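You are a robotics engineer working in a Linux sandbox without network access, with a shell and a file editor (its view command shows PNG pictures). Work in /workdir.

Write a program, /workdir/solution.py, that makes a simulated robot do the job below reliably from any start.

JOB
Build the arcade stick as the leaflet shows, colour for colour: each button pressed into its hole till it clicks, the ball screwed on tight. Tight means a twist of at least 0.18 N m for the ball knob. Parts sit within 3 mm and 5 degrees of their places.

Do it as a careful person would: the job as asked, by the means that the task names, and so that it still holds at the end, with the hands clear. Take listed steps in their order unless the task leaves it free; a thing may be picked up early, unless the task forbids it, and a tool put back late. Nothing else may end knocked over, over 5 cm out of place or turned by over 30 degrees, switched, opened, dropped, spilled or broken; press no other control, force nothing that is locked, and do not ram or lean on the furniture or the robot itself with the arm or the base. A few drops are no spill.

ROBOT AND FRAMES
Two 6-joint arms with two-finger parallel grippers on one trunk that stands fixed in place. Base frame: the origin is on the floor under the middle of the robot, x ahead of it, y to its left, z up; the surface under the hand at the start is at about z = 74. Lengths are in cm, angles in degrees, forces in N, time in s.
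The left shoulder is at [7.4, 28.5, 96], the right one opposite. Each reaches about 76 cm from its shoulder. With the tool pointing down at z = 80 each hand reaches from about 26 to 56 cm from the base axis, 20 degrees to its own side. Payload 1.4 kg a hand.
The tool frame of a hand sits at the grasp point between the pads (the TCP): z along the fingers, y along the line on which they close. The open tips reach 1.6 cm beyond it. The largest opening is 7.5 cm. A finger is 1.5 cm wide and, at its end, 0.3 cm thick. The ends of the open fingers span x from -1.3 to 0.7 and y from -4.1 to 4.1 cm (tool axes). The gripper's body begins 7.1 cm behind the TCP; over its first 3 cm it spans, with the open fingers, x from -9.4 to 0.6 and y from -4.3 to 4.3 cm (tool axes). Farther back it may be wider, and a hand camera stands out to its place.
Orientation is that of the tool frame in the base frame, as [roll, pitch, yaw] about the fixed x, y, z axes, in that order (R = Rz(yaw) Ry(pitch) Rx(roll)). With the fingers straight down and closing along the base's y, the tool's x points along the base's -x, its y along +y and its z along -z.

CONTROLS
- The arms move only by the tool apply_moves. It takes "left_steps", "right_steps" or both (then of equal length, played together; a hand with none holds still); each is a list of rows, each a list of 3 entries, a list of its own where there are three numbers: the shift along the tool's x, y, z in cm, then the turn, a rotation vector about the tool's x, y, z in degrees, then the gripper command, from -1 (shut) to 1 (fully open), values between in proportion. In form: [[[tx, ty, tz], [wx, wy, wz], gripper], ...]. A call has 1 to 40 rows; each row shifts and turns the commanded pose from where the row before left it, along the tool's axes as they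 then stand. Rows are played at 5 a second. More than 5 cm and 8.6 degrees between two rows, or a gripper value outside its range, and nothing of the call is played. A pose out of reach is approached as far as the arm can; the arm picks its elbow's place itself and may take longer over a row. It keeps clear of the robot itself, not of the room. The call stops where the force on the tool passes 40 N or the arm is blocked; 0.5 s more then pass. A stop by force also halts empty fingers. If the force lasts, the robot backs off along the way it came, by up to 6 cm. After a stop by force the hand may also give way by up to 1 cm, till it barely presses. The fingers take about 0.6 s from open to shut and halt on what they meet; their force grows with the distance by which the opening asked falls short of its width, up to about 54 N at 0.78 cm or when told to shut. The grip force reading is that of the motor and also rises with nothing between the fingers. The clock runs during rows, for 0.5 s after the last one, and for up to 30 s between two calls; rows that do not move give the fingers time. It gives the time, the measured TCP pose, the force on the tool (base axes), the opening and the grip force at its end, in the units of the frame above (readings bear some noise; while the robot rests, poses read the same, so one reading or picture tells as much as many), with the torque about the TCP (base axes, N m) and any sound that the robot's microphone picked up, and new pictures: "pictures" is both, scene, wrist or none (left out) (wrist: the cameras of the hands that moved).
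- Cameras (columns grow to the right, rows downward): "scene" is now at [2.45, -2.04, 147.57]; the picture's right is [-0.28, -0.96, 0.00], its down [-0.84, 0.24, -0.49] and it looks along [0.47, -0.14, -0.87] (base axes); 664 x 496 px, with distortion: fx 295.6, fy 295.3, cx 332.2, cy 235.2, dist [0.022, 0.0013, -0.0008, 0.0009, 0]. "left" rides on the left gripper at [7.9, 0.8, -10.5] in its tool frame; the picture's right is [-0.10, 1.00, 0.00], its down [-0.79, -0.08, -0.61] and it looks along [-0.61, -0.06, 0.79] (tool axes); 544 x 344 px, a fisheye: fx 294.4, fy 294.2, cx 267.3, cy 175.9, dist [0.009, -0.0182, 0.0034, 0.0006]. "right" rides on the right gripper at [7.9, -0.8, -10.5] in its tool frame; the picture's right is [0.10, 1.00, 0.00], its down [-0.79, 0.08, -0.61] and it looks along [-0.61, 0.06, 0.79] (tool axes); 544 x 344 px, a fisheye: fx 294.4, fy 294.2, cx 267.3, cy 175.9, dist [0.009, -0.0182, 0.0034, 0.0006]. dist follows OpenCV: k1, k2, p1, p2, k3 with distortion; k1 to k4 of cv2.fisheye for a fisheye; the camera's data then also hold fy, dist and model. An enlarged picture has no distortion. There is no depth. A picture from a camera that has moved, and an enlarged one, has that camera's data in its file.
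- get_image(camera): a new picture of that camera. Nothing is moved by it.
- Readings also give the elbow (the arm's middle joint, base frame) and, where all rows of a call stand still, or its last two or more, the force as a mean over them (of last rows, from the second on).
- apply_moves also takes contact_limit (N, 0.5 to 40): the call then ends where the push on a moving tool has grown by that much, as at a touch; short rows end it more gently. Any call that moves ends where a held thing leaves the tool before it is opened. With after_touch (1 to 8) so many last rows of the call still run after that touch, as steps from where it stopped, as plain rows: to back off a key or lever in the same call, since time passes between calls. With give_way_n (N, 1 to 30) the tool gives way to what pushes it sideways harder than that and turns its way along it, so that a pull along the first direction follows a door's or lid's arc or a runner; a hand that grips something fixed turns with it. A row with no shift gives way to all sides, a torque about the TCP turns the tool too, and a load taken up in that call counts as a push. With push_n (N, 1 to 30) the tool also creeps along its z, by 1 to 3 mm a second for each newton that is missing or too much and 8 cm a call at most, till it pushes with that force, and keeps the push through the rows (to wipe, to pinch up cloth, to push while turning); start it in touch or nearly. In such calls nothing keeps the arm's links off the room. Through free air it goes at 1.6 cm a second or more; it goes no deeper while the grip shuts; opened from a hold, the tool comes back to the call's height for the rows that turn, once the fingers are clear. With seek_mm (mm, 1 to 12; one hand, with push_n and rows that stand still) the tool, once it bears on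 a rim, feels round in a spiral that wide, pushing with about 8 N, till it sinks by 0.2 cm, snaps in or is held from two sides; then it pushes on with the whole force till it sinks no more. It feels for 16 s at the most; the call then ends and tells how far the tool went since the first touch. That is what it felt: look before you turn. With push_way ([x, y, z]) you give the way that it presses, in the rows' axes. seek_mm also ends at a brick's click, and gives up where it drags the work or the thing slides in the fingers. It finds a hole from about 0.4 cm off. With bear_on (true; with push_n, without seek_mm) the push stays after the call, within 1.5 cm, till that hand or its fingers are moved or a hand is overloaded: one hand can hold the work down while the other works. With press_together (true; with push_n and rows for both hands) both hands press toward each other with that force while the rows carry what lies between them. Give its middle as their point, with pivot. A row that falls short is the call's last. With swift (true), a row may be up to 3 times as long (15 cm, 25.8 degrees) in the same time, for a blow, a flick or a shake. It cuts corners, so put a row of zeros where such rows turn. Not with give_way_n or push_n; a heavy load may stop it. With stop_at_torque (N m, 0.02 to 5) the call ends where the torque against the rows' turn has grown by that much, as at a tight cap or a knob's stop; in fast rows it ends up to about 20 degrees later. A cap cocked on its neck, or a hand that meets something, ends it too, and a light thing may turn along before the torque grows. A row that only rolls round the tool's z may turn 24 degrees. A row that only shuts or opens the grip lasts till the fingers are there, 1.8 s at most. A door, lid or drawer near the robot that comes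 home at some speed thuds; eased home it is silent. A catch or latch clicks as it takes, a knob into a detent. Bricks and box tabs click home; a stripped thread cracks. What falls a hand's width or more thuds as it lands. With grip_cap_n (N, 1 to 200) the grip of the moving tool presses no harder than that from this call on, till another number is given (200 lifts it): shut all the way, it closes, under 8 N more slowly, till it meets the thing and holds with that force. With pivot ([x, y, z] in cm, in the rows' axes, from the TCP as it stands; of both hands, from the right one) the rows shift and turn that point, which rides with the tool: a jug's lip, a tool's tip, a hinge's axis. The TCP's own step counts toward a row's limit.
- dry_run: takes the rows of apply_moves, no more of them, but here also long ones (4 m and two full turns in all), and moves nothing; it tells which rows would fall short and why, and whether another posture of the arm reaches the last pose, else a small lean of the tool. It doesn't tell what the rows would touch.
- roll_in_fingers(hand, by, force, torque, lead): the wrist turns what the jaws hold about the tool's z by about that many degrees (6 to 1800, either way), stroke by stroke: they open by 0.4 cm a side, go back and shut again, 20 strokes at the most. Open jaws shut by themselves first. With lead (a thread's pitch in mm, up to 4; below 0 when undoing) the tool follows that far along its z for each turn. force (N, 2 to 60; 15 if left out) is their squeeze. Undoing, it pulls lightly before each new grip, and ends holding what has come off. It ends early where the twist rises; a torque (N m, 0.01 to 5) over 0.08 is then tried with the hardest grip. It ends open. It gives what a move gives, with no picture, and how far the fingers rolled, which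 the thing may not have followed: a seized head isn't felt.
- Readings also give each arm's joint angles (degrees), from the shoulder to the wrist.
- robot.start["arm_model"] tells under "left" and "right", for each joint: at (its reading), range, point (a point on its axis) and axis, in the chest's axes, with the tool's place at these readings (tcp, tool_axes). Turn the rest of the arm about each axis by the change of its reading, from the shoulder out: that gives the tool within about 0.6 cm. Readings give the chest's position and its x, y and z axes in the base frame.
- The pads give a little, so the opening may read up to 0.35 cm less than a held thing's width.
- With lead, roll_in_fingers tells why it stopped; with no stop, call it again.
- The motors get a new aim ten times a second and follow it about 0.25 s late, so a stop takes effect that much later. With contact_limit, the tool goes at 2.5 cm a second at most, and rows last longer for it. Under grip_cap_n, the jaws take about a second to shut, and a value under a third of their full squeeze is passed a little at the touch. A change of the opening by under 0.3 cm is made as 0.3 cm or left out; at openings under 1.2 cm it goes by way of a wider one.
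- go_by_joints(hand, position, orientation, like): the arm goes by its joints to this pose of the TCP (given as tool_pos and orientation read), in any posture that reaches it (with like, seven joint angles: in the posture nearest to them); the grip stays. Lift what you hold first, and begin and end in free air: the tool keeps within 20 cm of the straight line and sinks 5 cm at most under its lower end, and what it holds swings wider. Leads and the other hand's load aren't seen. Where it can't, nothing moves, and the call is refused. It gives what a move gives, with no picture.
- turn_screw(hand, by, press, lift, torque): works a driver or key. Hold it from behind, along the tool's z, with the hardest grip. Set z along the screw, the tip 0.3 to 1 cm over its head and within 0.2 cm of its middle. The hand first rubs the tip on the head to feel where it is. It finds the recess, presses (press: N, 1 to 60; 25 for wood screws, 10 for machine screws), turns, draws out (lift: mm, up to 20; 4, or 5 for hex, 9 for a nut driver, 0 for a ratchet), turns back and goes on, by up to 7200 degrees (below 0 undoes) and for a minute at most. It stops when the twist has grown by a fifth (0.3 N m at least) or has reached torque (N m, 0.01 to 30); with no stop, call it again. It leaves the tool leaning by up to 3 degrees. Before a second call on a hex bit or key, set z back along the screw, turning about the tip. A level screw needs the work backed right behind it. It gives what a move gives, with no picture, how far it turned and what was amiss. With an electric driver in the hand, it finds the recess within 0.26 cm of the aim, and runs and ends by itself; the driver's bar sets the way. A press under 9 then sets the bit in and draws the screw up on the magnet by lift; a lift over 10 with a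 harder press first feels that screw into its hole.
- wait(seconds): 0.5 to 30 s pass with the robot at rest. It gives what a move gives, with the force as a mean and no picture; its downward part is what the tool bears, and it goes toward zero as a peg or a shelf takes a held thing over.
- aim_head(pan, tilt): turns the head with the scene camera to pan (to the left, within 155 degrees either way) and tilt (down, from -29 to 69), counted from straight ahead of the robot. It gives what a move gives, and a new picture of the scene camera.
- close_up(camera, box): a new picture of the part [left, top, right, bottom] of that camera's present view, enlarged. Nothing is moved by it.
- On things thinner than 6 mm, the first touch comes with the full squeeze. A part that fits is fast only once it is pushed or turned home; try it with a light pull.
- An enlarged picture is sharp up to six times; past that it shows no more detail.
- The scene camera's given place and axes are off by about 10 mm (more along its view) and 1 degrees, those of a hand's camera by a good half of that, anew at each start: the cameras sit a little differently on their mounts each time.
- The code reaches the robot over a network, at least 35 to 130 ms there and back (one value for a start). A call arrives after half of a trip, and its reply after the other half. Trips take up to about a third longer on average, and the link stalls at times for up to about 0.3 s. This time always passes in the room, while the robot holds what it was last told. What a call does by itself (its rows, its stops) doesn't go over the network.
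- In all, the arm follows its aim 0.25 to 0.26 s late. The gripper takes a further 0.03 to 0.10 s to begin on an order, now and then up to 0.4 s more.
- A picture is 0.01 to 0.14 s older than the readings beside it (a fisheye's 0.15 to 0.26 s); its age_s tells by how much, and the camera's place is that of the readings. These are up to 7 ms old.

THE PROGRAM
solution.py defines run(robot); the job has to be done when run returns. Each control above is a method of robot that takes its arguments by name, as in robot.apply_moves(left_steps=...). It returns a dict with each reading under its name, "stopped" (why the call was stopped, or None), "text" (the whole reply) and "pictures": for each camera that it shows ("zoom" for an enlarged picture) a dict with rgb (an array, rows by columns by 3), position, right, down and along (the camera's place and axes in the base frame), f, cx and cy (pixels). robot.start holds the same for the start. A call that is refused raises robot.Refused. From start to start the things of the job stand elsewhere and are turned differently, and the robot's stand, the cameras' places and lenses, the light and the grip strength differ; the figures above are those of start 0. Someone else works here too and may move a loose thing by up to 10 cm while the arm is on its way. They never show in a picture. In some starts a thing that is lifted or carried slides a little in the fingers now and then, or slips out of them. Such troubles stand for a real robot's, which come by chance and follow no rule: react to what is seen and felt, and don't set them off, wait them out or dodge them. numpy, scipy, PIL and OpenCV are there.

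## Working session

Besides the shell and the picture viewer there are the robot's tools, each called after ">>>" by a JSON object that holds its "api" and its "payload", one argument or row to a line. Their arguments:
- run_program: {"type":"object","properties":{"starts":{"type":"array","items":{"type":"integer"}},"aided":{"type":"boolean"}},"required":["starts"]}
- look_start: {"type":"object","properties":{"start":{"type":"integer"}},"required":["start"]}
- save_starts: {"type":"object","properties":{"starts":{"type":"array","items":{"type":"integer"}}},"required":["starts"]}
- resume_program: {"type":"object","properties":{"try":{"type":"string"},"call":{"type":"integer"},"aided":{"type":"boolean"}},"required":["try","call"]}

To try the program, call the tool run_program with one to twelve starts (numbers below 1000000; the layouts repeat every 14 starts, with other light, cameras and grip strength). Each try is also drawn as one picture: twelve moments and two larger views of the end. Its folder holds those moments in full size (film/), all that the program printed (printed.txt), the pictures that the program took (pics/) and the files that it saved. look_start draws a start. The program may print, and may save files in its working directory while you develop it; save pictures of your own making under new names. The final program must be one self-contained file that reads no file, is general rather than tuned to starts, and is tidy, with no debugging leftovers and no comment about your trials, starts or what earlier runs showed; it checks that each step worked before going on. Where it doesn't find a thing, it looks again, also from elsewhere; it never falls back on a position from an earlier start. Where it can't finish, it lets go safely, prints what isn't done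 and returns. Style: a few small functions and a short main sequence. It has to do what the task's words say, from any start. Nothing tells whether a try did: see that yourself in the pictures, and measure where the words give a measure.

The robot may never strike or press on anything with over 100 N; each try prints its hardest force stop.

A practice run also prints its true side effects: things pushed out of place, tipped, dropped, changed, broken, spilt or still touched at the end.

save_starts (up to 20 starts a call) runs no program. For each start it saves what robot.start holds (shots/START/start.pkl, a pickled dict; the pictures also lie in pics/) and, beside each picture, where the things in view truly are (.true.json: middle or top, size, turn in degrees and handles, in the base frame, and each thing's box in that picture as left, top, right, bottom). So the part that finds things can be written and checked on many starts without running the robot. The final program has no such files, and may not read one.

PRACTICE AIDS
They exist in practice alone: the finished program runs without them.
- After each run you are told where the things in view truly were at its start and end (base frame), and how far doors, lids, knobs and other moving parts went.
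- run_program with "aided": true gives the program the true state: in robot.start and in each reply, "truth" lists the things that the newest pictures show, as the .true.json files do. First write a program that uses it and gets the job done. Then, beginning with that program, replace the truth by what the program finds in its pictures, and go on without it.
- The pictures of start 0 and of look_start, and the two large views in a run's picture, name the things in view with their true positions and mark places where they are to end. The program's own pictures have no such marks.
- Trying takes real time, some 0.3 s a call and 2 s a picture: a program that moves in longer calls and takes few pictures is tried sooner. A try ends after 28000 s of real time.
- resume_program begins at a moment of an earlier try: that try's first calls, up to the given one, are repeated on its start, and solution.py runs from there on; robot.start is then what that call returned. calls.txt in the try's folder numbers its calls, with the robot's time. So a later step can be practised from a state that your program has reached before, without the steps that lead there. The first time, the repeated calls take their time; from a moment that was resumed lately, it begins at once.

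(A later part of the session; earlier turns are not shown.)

```bash
cd /workdir/dev; cat m1_geom.py m2_view.py m3_arm.py
```

```text
"""Builds the arcade stick that the leaflet shows.

All places are in the case's frame: the origin is the middle of its top panel,
x points to its back, y to its left, z up. Lengths are in cm, angles in degrees.
"""
import functools
import itertools

import cv2
import numpy as np
from scipy.optimize import least_squares
from scipy.spatial.transform import Rotation

UP = np.array([0.0, 0.0, 1.0])


class Trouble(Exception):
    """A step did not work out."""


# ---------------------------------------------------------------- geometry

def pose(p=(0, 0, 0), R=np.eye(3)):
    T = np.zeros(np.broadcast_shapes(np.shape(p)[:-1], np.shape(R)[:-2]) + (4, 4))
    T[..., :3, :3], T[..., :3, 3], T[..., 3, 3] = R, p, 1
    return T


def inv(T):
    return pose(-T[:3, :3].T @ T[:3, 3], T[:3, :3].T)


def apply(T, points):
    """The points, moved by a pose or by each of a list of poses."""
    return np.asarray(points, float) @ T[..., :3, :3].swapaxes(-1, -2) + (T[:3, 3] if T.ndim == 2 else T[:, None, :3, 3])


def turn(vector):
    return Rotation.from_rotvec(np.reshape(vector, (-1, 3)), degrees=True).as_matrix().reshape(np.shape(vector) + (3,))


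def to_pose(x):
    """The pose for a shift and a rotation vector."""
    return pose(x[:3], turn(x[3:]))


def to_vector(T):
    return np.r_[T[:3, 3], Rotation.from_matrix(T[:3, :3]).as_rotvec(degrees=True)]


def shifted(T, shift):
    return pose(shift) @ T


def unit(v):
    v = np.asarray(v, float)
    return v / (np.linalg.norm(v, axis=-1, keepdims=True) + 1e-12)


def level(heading):
    """The level unit vector with this heading."""
    return np.array([np.cos(np.radians(heading)), np.sin(np.radians(heading)), 0.0])


def heading_of(v):
    return np.degrees(np.arctan2(v[1], v[0]))


def angle(a, b):
    return np.degrees(np.arccos(np.clip(unit(a) @ unit(b), -1, 1)))


def tool_pose(point, heading, lean, depth=0.0):
    """Fingers closing level and leaning toward the heading, the point `depth` beyond the TCP."""
    R = turn(UP * heading) @ turn([0, -lean, 0]) @ np.diag([-1.0, 1.0, -1.0])
    return pose(point - depth * R[:, 2], R)


def soft(r):
    """Residuals reshaped so that far-off ones count for little."""
    return np.sign(r) * np.sqrt(np.log1p(r * r))


# ---------------------------------------------------------------- pictures

def camera_pose(picture):
    axes = np.array([picture[k] for k in ("right", "down", "along")]).T
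    return pose(picture["position"], Rotation.from_matrix(axes).as_matrix())


class View:
    """An enlarged picture. `T` is the camera's place in the case's frame."""

    def __init__(self, picture):
        self.rgb = picture["rgb"].astype(np.float32)
        self.f, self.centre = picture["f"], np.array([picture["cx"], picture["cy"]])
        self.size = np.array(self.rgb.shape[1::-1])
        self.T = camera_pose(picture)
        self.jaws = None  # the tool's pose and opening, if it holds something

    def flatten(self, local):
        return local[..., :2] / np.maximum(local[..., 2:], 0.5) * self.f + self.centre

    def pixel(self, points, T=None):
        return self.flatten(apply(inv(self.T if T is None else T), points))

    def rays(self, uv):
        uv = np.asarray(uv, float)
        return np.concatenate([(uv - self.centre) / self.f, np.ones(uv.shape[:-1] + (1,))], -1)

    def on_plane(self, uv, z):
        d = self.rays(uv) @ self.T[:3, :3].T
        return self.T[:3, 3] + d * (z - self.T[2, 3]) / np.minimum(d[..., 2:], -1e-6)

    def inside(self, uv, margin=2):
        return ((uv > margin) & (uv < self.size - 1 - margin)).all(-1)

    def shows(self, points):
        """Which of these points lie neither in the case nor against a finger."""
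        shown = (points[:, 2] > -0.15) | (abs(points[:, :2]) > CASE_HALF).any(1)
        if self.jaws:
            x, y, z = apply(inv(self.jaws[0]), points).T
            shown &= (abs(y) < self.jaws[1] / 2 - 0.1) | (x > 0.9) | (z > 1.9)
        return shown


def sample(image, uv):
    """The image's values at these pixels."""
    flat = uv.reshape(-1, 2).astype(np.float32)
    grid = np.resize(flat, (len(flat) // 1000 + 1, 1000, 2))
    values = cv2.remap(image, grid, None, cv2.INTER_LINEAR, borderMode=cv2.BORDER_REPLICATE)
    return values.reshape((-1,) + image.shape[2:])[:len(flat)].reshape(uv.shape[:-1] + image.shape[2:])


def blur(image, sigma):
    return cv2.GaussianBlur(image, (0, 0), sigma)


def enlarge(robot, camera, lens, local, half_angle):
    """A close-up about a point given in the camera's axes."""
    height, width = lens["rgb"].shape[:2]
    spread = np.arctan2(np.hypot(*local[:2]), local[2])
    radius = spread if lens["model"] == "fisheye" else np.tan(spread)
    middle = unit(local[:2]) * radius * lens["f"] + [lens["cx"], lens["cy"]]
    half = np.radians(half_angle) * lens["f"] * np.array([1, 1 if lens["model"] == "fisheye" else 0.75])
    half = np.minimum(half, [width / 2, height / 2])
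    middle = np.clip(middle, half, [width, height] - half)
    box = [int(v) for v in np.r_[middle - half, middle + half]]
    return View(robot.close_up(camera=camera, box=box)["pictures"]["zoom"])


# ---------------------------------------------------------------- the case

HOLES = np.array([(1.6, 0.8, 0), (2.8, -2.85, 0), (2.8, -6.5, 0), (2.0, -10.15, 0),
                  (-2.3, 1.4, 0), (-1.1, -2.25, 0), (-1.1, -5.9, 0), (-1.9, -9.55, 0)])
STICK = np.array([0.0, 7.8, 0.0])
CASE_HALF = np.array([9.0, 13.5])
STRIPES = ((-5.42, (255, 150, 90)), (-5.96, (255, 235, 90)), (-6.5, (100, 215, 205)))
HOLE_RING, STICK_RING = 1.75, 3.17
TABLE_Z, BOARD_Z = -6.0, -5.1


def panel_colours(points, filled=0):
    """What the top panel looks like at these points, and which of them lie on it, off the filled holes."""
    x, y = points[..., 0], points[..., 1]
    colours = np.empty(x.shape + (3,), np.float32)
    colours[:] = (85, 90, 120)
    for middle, colour in STRIPES:
        colours[abs(x - middle) < 0.18] = colour
    colours[abs(y) > 12.3] = (130, 95, 75)
    holes = np.array([np.hypot(x - a, y - b) for a, b, _ in HOLES])
    hole, stick = holes.min(0), np.hypot(x - STICK[0], y - STICK[1])
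    colours[hole < 1.5], colours[stick < 1.1] = 10, 60
    colours[(abs(hole - HOLE_RING) < 0.06) | (abs(stick - STICK_RING) < 0.06)] = 235
    return colours, (abs(x) < CASE_HALF[0]) & (abs(y) < CASE_HALF[1]) & (holes[:filled] > 2.4).all(0)


def panel_marks():
    """Points on the white rings (kind 0) and the yellow stripe (kind 1), with their normals."""
    marks = []
    for middle, radius, count in [(h, HOLE_RING, 48) for h in HOLES] + [(STICK, STICK_RING, 80)]:
        for a in np.arange(count) * 360 / count:
            marks.append((middle + radius * level(a), level(a), 0))
    marks += [((STRIPES[1][0], y, 0), level(0), 1) for y in np.arange(-12, 12, 0.2)]
    return tuple(np.array(column) for column in zip(*marks))


MARKS = panel_marks()


def swing_to_panel(view, span, filled=0):
    """Turns the view's camera, by up to `span`, to where the panel's colours match best."""
    grid = np.stack(np.meshgrid(np.arange(0, view.size[0], 2.0), np.arange(0, view.size[1], 2.0)), -1)
    colours, mask = panel_colours(view.on_plane(grid, 0), filled)
    sigma = view.f * np.radians(0.6)
    cover = blur(mask.astype(np.float32), sigma / 2)
    colours = blur(colours * mask[..., None], sigma / 2) / np.maximum(cover, 1e-3)[..., None]
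    chosen = np.random.default_rng(0).permutation(np.flatnonzero(cover > 0.8))[:1000]
    if len(chosen) < 50:
        return
    rays, colours = view.rays(grid).reshape(-1, 3)[chosen], colours.reshape(-1, 3)[chosen]
    steps = np.arange(-span, span + 0.1, 0.75)
    turns = turn(list(itertools.product(steps, steps, (-5, -2.5, 0, 2.5, 5) if span > 6 else (0,))))
    uv = view.flatten(rays @ turns.transpose(0, 2, 1))
    seen = view.inside(uv).astype(np.float32)[..., None]
    count = seen.sum(1, keepdims=True) + 1
    a, b = ((c - (c * seen).sum(1, keepdims=True) / count) * seen
            for c in (sample(blur(view.rgb, sigma), uv), colours))
    match = (a * b).sum((1, 2)) / np.sqrt((a * a).sum((1, 2)) * (b * b).sum((1, 2)) + 1)
    view.T = view.T @ pose(R=turns[np.argmax(match * np.sqrt(count.ravel()))].T)


def mark_maps(view):
    """How white and how yellow each pixel is."""
    red, green, blue = np.moveaxis(view.rgb, 2, 0)
    return blur(np.dstack([view.rgb.min(2), np.minimum(red, green) - blue]), 0.8)


def slide_to_panel(view, span):
    """Shifts the view's camera, by up to `span`, to where most marks lie on bright lines."""
    maps = mark_maps(view)
    lines = np.dstack([cv2.morphologyEx(maps[..., k], cv2.MORPH_TOPHAT, np.ones((size, size)))
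                       for k, size in enumerate((7, 25))])
    lines = blur(np.clip(lines - 8, 0, 25), 1.5)
    points, _, kinds = (column[::3] for column in MARKS)
    shifts = np.array(list(itertools.product(np.arange(-span, span + 0.01, 0.12), repeat=3)))
    uv = view.pixel(points - shifts[:, None])
    score = (sample(lines, uv)[:, np.arange(len(kinds)), kinds] * view.inside(uv)).sum(1)
    view.T = shifted(view.T, shifts[score.argmax()])


def find_marks(view, maps, T, reach):
    """Looks across each mark, `reach` pixels either way, for its bright line."""
    points, normals, kinds = MARKS
    each = np.arange(len(points))
    uv = view.pixel(points, T)
    across = unit((view.pixel(points + 0.02 * np.cross(normals, UP), T) - uv)[:, ::-1] * [1, -1])
    scale = abs(((view.pixel(points + 0.02 * normals, T) - uv) * across).sum(1)) / 0.02
    side = (np.maximum(scale * np.where(kinds, 0.27, 0.13), 2.0)[:, None] * across)[:, None]
    steps = np.linspace(-1, 1, 29)
    line = uv[:, None] + reach * steps[:, None] * across[:, None]
    middle, left, right = (sample(maps, line + s)[each, :, kinds] for s in (0, -side, side))
    ridge = middle - np.maximum(left, right)
    best = (ridge * (1 - 0.4 * steps ** 2)).argmax(1)
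    found = line[each, best]
    profile = sample(maps, found[:, None] + 1.15 * steps[:, None] * side)[each, :, kinds]
    floor = 0.65 * profile[:, [0, -1]].max(1) + 0.35 * profile.max(1)
    weight = np.maximum(profile - floor[:, None], 0) + 1e-6
    found = found + 1.15 * (weight @ steps / weight.sum(1))[:, None] * side[:, 0]
    good = (ridge[each, best] > 12) & (best % 28 > 0) & view.inside(uv, 4) & (apply(inv(T), points)[:, 2] > 1.5)
    return points[good], found[good], across[good]


def fit_panel(view, doubt=(1.0, 3.0), reaches=(14, 9, 5, 3, 2.5)):
    """Moves the view's camera till the panel's marks fit; tells how many of them do."""
    maps, x = mark_maps(view), np.zeros(6)
    for reach in reaches:
        points, found, across = find_marks(view, maps, view.T @ to_pose(x), reach)
        if len(points) < 20:
            return 0

        def misses(x):
            return ((view.pixel(points, view.T @ to_pose(x)) - found) * across).sum(1)

        x = least_squares(lambda x: np.r_[soft(misses(x) / (0.08 * reach + 0.1)), x / np.repeat(doubt, 3)],
                          x, max_nfev=12).x
    fitting = int((abs(misses(x)) < 0.7).sum())
    view.T = view.T @ to_pose(x)
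    return fitting


# ---------------------------------------------------------------- arms

JOINT_AXES = np.array([(0, 0, 1), (0, 1, 0), (0, 1, 0), (0, 1, 0), (1, 0, 0), (0, 0, -1.0)])
JOINT_POINTS = np.array([(0, 0, 0), (2, 0, 0), (2, 0, 26.4), (26.5, 0, 32.4), (26.5, 0, 25), (26.5, 0, 25.0)])
JOINT_ZERO = np.array([0, 0, 90, 90, 0, 0.0])
JOINT_LOW = np.array([-123, -63, 33, -86, -83, -116.0])
JOINT_HIGH = np.array([123, 115, 171, 86, 83, 116.0])
FLANGE = pose((22.1, 0, 8.37), np.diag([-1.0, 1.0, -1.0]))
UPPER_ARM, FOREARM, ELBOW_BEND = 26.4, np.hypot(24.5, 6), np.arctan2(6, 24.5)
BACKLASH = np.array([0.15, 0, 0, 0, 0.09, 0.04])
FRICTION = np.array([0.23, 0.3, 0.25, 0.18, 0.24, 0.16])  # by how much an aim leads before its joint moves
STIFFNESS = np.array([80, 80, 80, 10, 10, 10.0])
MODEL_DOUBT = np.r_[1, 1, 1, 5, 3, 4, [2.5] * 3, [0.7] * 3, [0.4] * 3, [0.5] * 3]
TRUNK_FRONT, TRUNK_TOP, SHOULDER_ROOM = 18.5, 87.0, 9.5  # in the base frame, with a margin
OPEN = 7.5


def forward(q):
    """The tool's pose, from the shoulder, for these joint angles."""
    R = turn(JOINT_AXES * (q - JOINT_ZERO)[..., None])
    joints = pose(JOINT_POINTS - (R @ JOINT_POINTS[..., None])[..., 0], R)
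    return functools.reduce(np.matmul, np.moveaxis(joints, -3, 0)) @ FLANGE


def backward(T, least_elbow=20.0):
    """The joint angles for poses of the tool; the arm is stretched where they lie too far."""
    def dot(a, b):
        return (a * b).sum(-1)

    x, y, z, p = np.moveaxis(T[..., :3, :], -1, 0)
    wrist = p - 4.4 * x - 16.63 * z
    out = unit(wrist * [1, 1, 0])
    normal = np.cross(UP, out)
    down = unit(z - dot(z, normal)[..., None] * normal)
    r, h = dot(wrist - 7.4 * down, out) - 2, (wrist - 7.4 * down) @ UP
    cosine = (r * r + h * h - UPPER_ARM ** 2 - FOREARM ** 2) / (2 * UPPER_ARM * FOREARM)
    bend = np.arccos(np.clip(cosine, -1, np.cos(np.radians(least_elbow) - ELBOW_BEND)))
    shoulder = np.arctan2(r, h) - np.arctan2(FOREARM * np.sin(bend), UPPER_ARM + FOREARM * np.cos(bend))
    elbow = bend + ELBOW_BEND
    pitch = np.pi - shoulder - elbow - np.arctan2(dot(down, out), down @ -UP)
    unrolled = np.cross(normal, down)
    return np.degrees(np.stack([np.arctan2(out[..., 1], out[..., 0]), shoulder, elbow, pitch,
                                np.arcsin(np.clip(dot(z, normal), -1, 1)),
                                np.arctan2(dot(unrolled, -y), dot(unrolled, x))], -1))


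def wind_up(q, force, torque=(0, 0, 0)):
    """By how much the joints' aims must lead them to exert this force and torque at the TCP."""
    T = forward(q)
    motions = [to_vector(inv(T) @ forward(q + 0.1 * step)) for step in np.eye(6)] / np.radians(0.1)
    load = np.r_[np.array(force) @ T[:3, :3] / 100, np.radians(np.array(torque) @ T[:3, :3])]
    return np.degrees(motions @ load / STIFFNESS)


def subdivided(path, pace):
    """A path of joint angles in steps that are short enough for a row."""
    dense = [path[0]]
    for q in path[1:]:
        step = to_vector(inv(forward(dense[-1])) @ forward(q))
        count = max(np.linalg.norm(step[:3]), np.linalg.norm(step[3:]) / 1.7, abs(q - dense[-1]).max() / 2.4) / pace
        dense += list(np.linspace(dense[-1], q, int(count) + 2)[1:])
    return dense


def hand_points(width):
    """Points on the hand, in the tool's frame: its camera, its body and its fingers."""
    points = [(x, y, z) for x, z in ((7.1, -11.1), (8.7, -9.9), (9.9, -11.4), (8.4, -12.7)) for y in (-1.8, 0, 1.8)]
    points += [(x, y, z) for x, z in ((-9.8, -5.5), (-6.5, -5.5), (-2.7, -7.1), (0.6, -7.1)) for y in (-4.3, -1.5, 1.5, 4.3)]
    for z, far, thick in ((1.6, -0.6, 0.3), (0.5, -1.3, 0.45), (-1.2, -2.4, 0.7), (-3, -4, 1.5), (-5, -6, 2.2)):
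        points += [(x, side * (width / 2 + y), z) for x in (far, 0, 0.6) for y in (0, thick) for side in (-1, 1)]
    return np.array(points)


class Arm:
    """One arm, with a model of how its true pose differs from its readings."""

    def __init__(self, robot, side):
        self.robot, self.side = robot, side
        self.shoulder = pose((6, 30 if side == "left" else -30, 96))
        self.lens = robot.start["pictures"][side]
        self.q, self.sounds = np.zeros(6), ""
        self.read(robot.start)
        self.sent, self.aim = self.q, forward(self.q)  # the command, as joint angles and as the rows add up
        self.grip, self.swaying, self.aim_known = 1.0, False, True
        self.hold = None  # the pose of what it holds, in the tool's frame
        self.stated_mount = inv(self.shoulder @ self.reading) @ camera_pose(self.lens)
        self.mount = self.stated_mount
        self.base, self.errors, self.sightings = np.eye(4), np.zeros(18), []
        self.offset = np.eye(4)  # what the latest picture showed to be amiss in the model

    def read(self, reply):
        self.reply = reply
        R = Rotation.from_euler("xyz", reply[self.side + "_orientation"], degrees=True).as_matrix()
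        self.reading = inv(self.shoulder) @ pose(reply[self.side + "_tool_pos"], R)
        motors = backward(self.reading)
        self.q = np.clip(self.q, motors - BACKLASH, motors + BACKLASH)
        self.width, self.borne = reply[self.side + "_gripper_width"], reply[self.side + "_force"][2]
        self.twist = reply[self.side + "_wrist_torque"][2]
        self.sounds += str(reply.get("heard", ""))

    def camera_at(self, q, errors):
        """Errors: joint offsets, the shoulder's place, the camera's place on the hand."""
        return self.base @ to_pose(errors[6:12]) @ forward(q + errors[:6]) @ self.stated_mount @ to_pose(errors[12:])

    @property
    def camera(self):
        return self.offset @ self.camera_at(self.q, self.errors)

    @property
    def tool(self):
        return self.tool_at(self.q)

    def tool_at(self, q):
        return self.offset @ self.camera_at(q, self.errors) @ inv(self.mount)

    @property
    def lowest(self):
        """The joints' lower limits. The more the wrist is off, the sooner a straight elbow lets the hand stray."""
        return np.maximum(JOINT_LOW, np.where(np.arange(6) == 2, 14 + 5.4 * abs(self.errors[3]), -180))

    def leeway(self, q):
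        """How far the joints are from their limits."""
        return np.minimum(q - self.lowest, JOINT_HIGH - q).min(-1)

    def joints(self, T):
        """The joint readings that put the fingers at these poses."""
        before = inv(self.offset @ self.base @ to_pose(self.errors[6:12]))
        after = self.mount @ inv(self.stated_mount @ to_pose(self.errors[12:]))
        return backward(before @ T @ after, self.lowest[2] + self.errors[2]) - self.errors[:6]

    def learn(self, view):
        """Takes in where a view truly was and refits the model."""
        self.sightings.append((self.q, view.T))

        def misses(x):
            gaps = [to_vector(inv(T) @ self.camera_at(q, x * MODEL_DOUBT)) for q, T in self.sightings]
            return np.r_[np.ravel(np.array(gaps) / np.repeat([0.08, 0.15], 3)), x]

        self.errors = least_squares(misses, self.errors / MODEL_DOUBT, max_nfev=15).x * MODEL_DOUBT

    def look(self, point, half_angle):
        self.rest()
        view = enlarge(self.robot, self.side, self.lens, apply(inv(self.camera), point), half_angle)
        view.T = self.camera
        return view

    def row(self, q):
        """The row that takes the aim to these joint angles, in the hundredths that the robot counts in."""
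        step = to_vector(inv(self.aim) @ forward(q)).round(2) * (abs(q - self.sent).max() > 1e-6)
        self.sent, self.aim, self.q = q, self.aim @ to_pose(step), np.clip(self.q, q - 1.0, q + 1.0)
        return [step[:3].tolist(), step[3:].tolist(), self.grip]

    def play(self, path, pace=3.0, **options):
        """Sends the joints' aims through these angles."""
        path = subdivided([self.sent, *path], pace)[1:]
        for first in range(0, len(path), 40):
            rows = [self.row(q) for q in path[first:first + 40]]
            self.read(self.robot.apply_moves(**{self.side + "_steps": rows}, **options))
            self.swaying = True
            if self.reply["stopped"] or "out of reach" in self.reply["text"]:
                why = self.reply["stopped"] or "out of reach"
                self.read(self.robot.wait(seconds=1))
                self.sent, self.aim, self.aim_known = self.q, forward(self.q), False
                raise Trouble(f"the {self.side} arm was stopped ({why})")

    def move(self, *poses):
        """Moves the fingers through these poses in straight lines."""
        start, path = self.tool, []
        for T in poses:
            shift, spin = T[:3, 3] - start[:3, 3], to_vector(inv(start) @ T)[3:]
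            count = int(max(np.linalg.norm(shift) / 2.5, np.linalg.norm(spin) / 4.5)) + 1
            path += [shifted(start, shift * k) @ pose(R=turn(spin * k)) for k in np.arange(1, count + 1) / count]
            start = T
        self.play(np.clip(self.joints(np.array(path)), self.lowest, JOINT_HIGH))

    def raised(self, T):
        """The pose, lifted as far as the hand and its load need to pass over everything."""
        points = apply(T, hand_points(5.0))
        from_case = np.linalg.norm(np.maximum(abs(points[:, :2]) - CASE_HALF, 0), axis=1)
        x, _, z = apply(self.shoulder @ forward(self.joints(T)), hand_points(5.0)).T
        lifts = np.r_[0, np.clip(10 - from_case, 1, 7.5) - points[:, 2], TRUNK_TOP + 2 - z - 3 * np.maximum(x - TRUNK_FRONT - 1, 0)]
        return shifted(T, UP * lifts.max())

    def travel(self, T):
        """Moves the fingers up, across and down to a pose."""
        first, last = self.joints(np.array([self.raised(self.tool), self.raised(T)]))
        across = np.linspace(first, last, int(abs(last - first).max() / 5) + 2)
        self.move(*[self.raised(self.tool_at(q)) for q in across], T)

    def nudged(self, q, shift):
        """The joint angles that shift the fingers from where these angles put them."""
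        return backward(shifted(forward(q), shift @ self.base[:3, :3]))

    def settle(self, T, tolerance):
        """Corrects, in free air, what the joints' friction has left of the way to a pose."""
        for _ in range(14):
            error = T[:3, 3] - self.tool[:3, 3]
            if (abs(error) < tolerance).all():
                return
            self.play([self.nudged(self.sent, np.clip(0.8 * error, -0.3, 0.3))])
        if (abs(error) - tolerance).max() > 0.3:
            raise Trouble(f"the {self.side} hand did not get to its place")

    def rest(self):
        """Lets the arm come to rest if it has moved since it last did."""
        if self.swaying:
            self.play([self.sent] * 2)
        self.swaying = False

    @property
    def parking(self):
        """Joint angles that keep the arm out of the head's view."""
        return backward(tool_pose(np.array([19.0, 14 if self.side == "left" else -14, 4]), 0, 0))

    def park(self):
        self.offset = np.eye(4)
        if abs(self.sent - self.parking).max() > 1:
            self.travel(self.tool_at(self.parking))
        if not self.aim_known:
            T = self.shoulder @ forward(self.parking)
            orientation = Rotation.from_matrix(T[:3, :3]).as_euler("xyz", degrees=True)
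            self.read(self.robot.go_by_joints(hand=self.side, position=T[:3, 3].tolist(), orientation=orientation.tolist()))
            self.sent, self.aim, self.aim_known = self.parking, forward(self.parking), True

    def set_grip(self, width, **options):
        self.grip = float(np.clip(2 * width / OPEN - 1, -1, 1))
        self.play([self.sent], **options)
```

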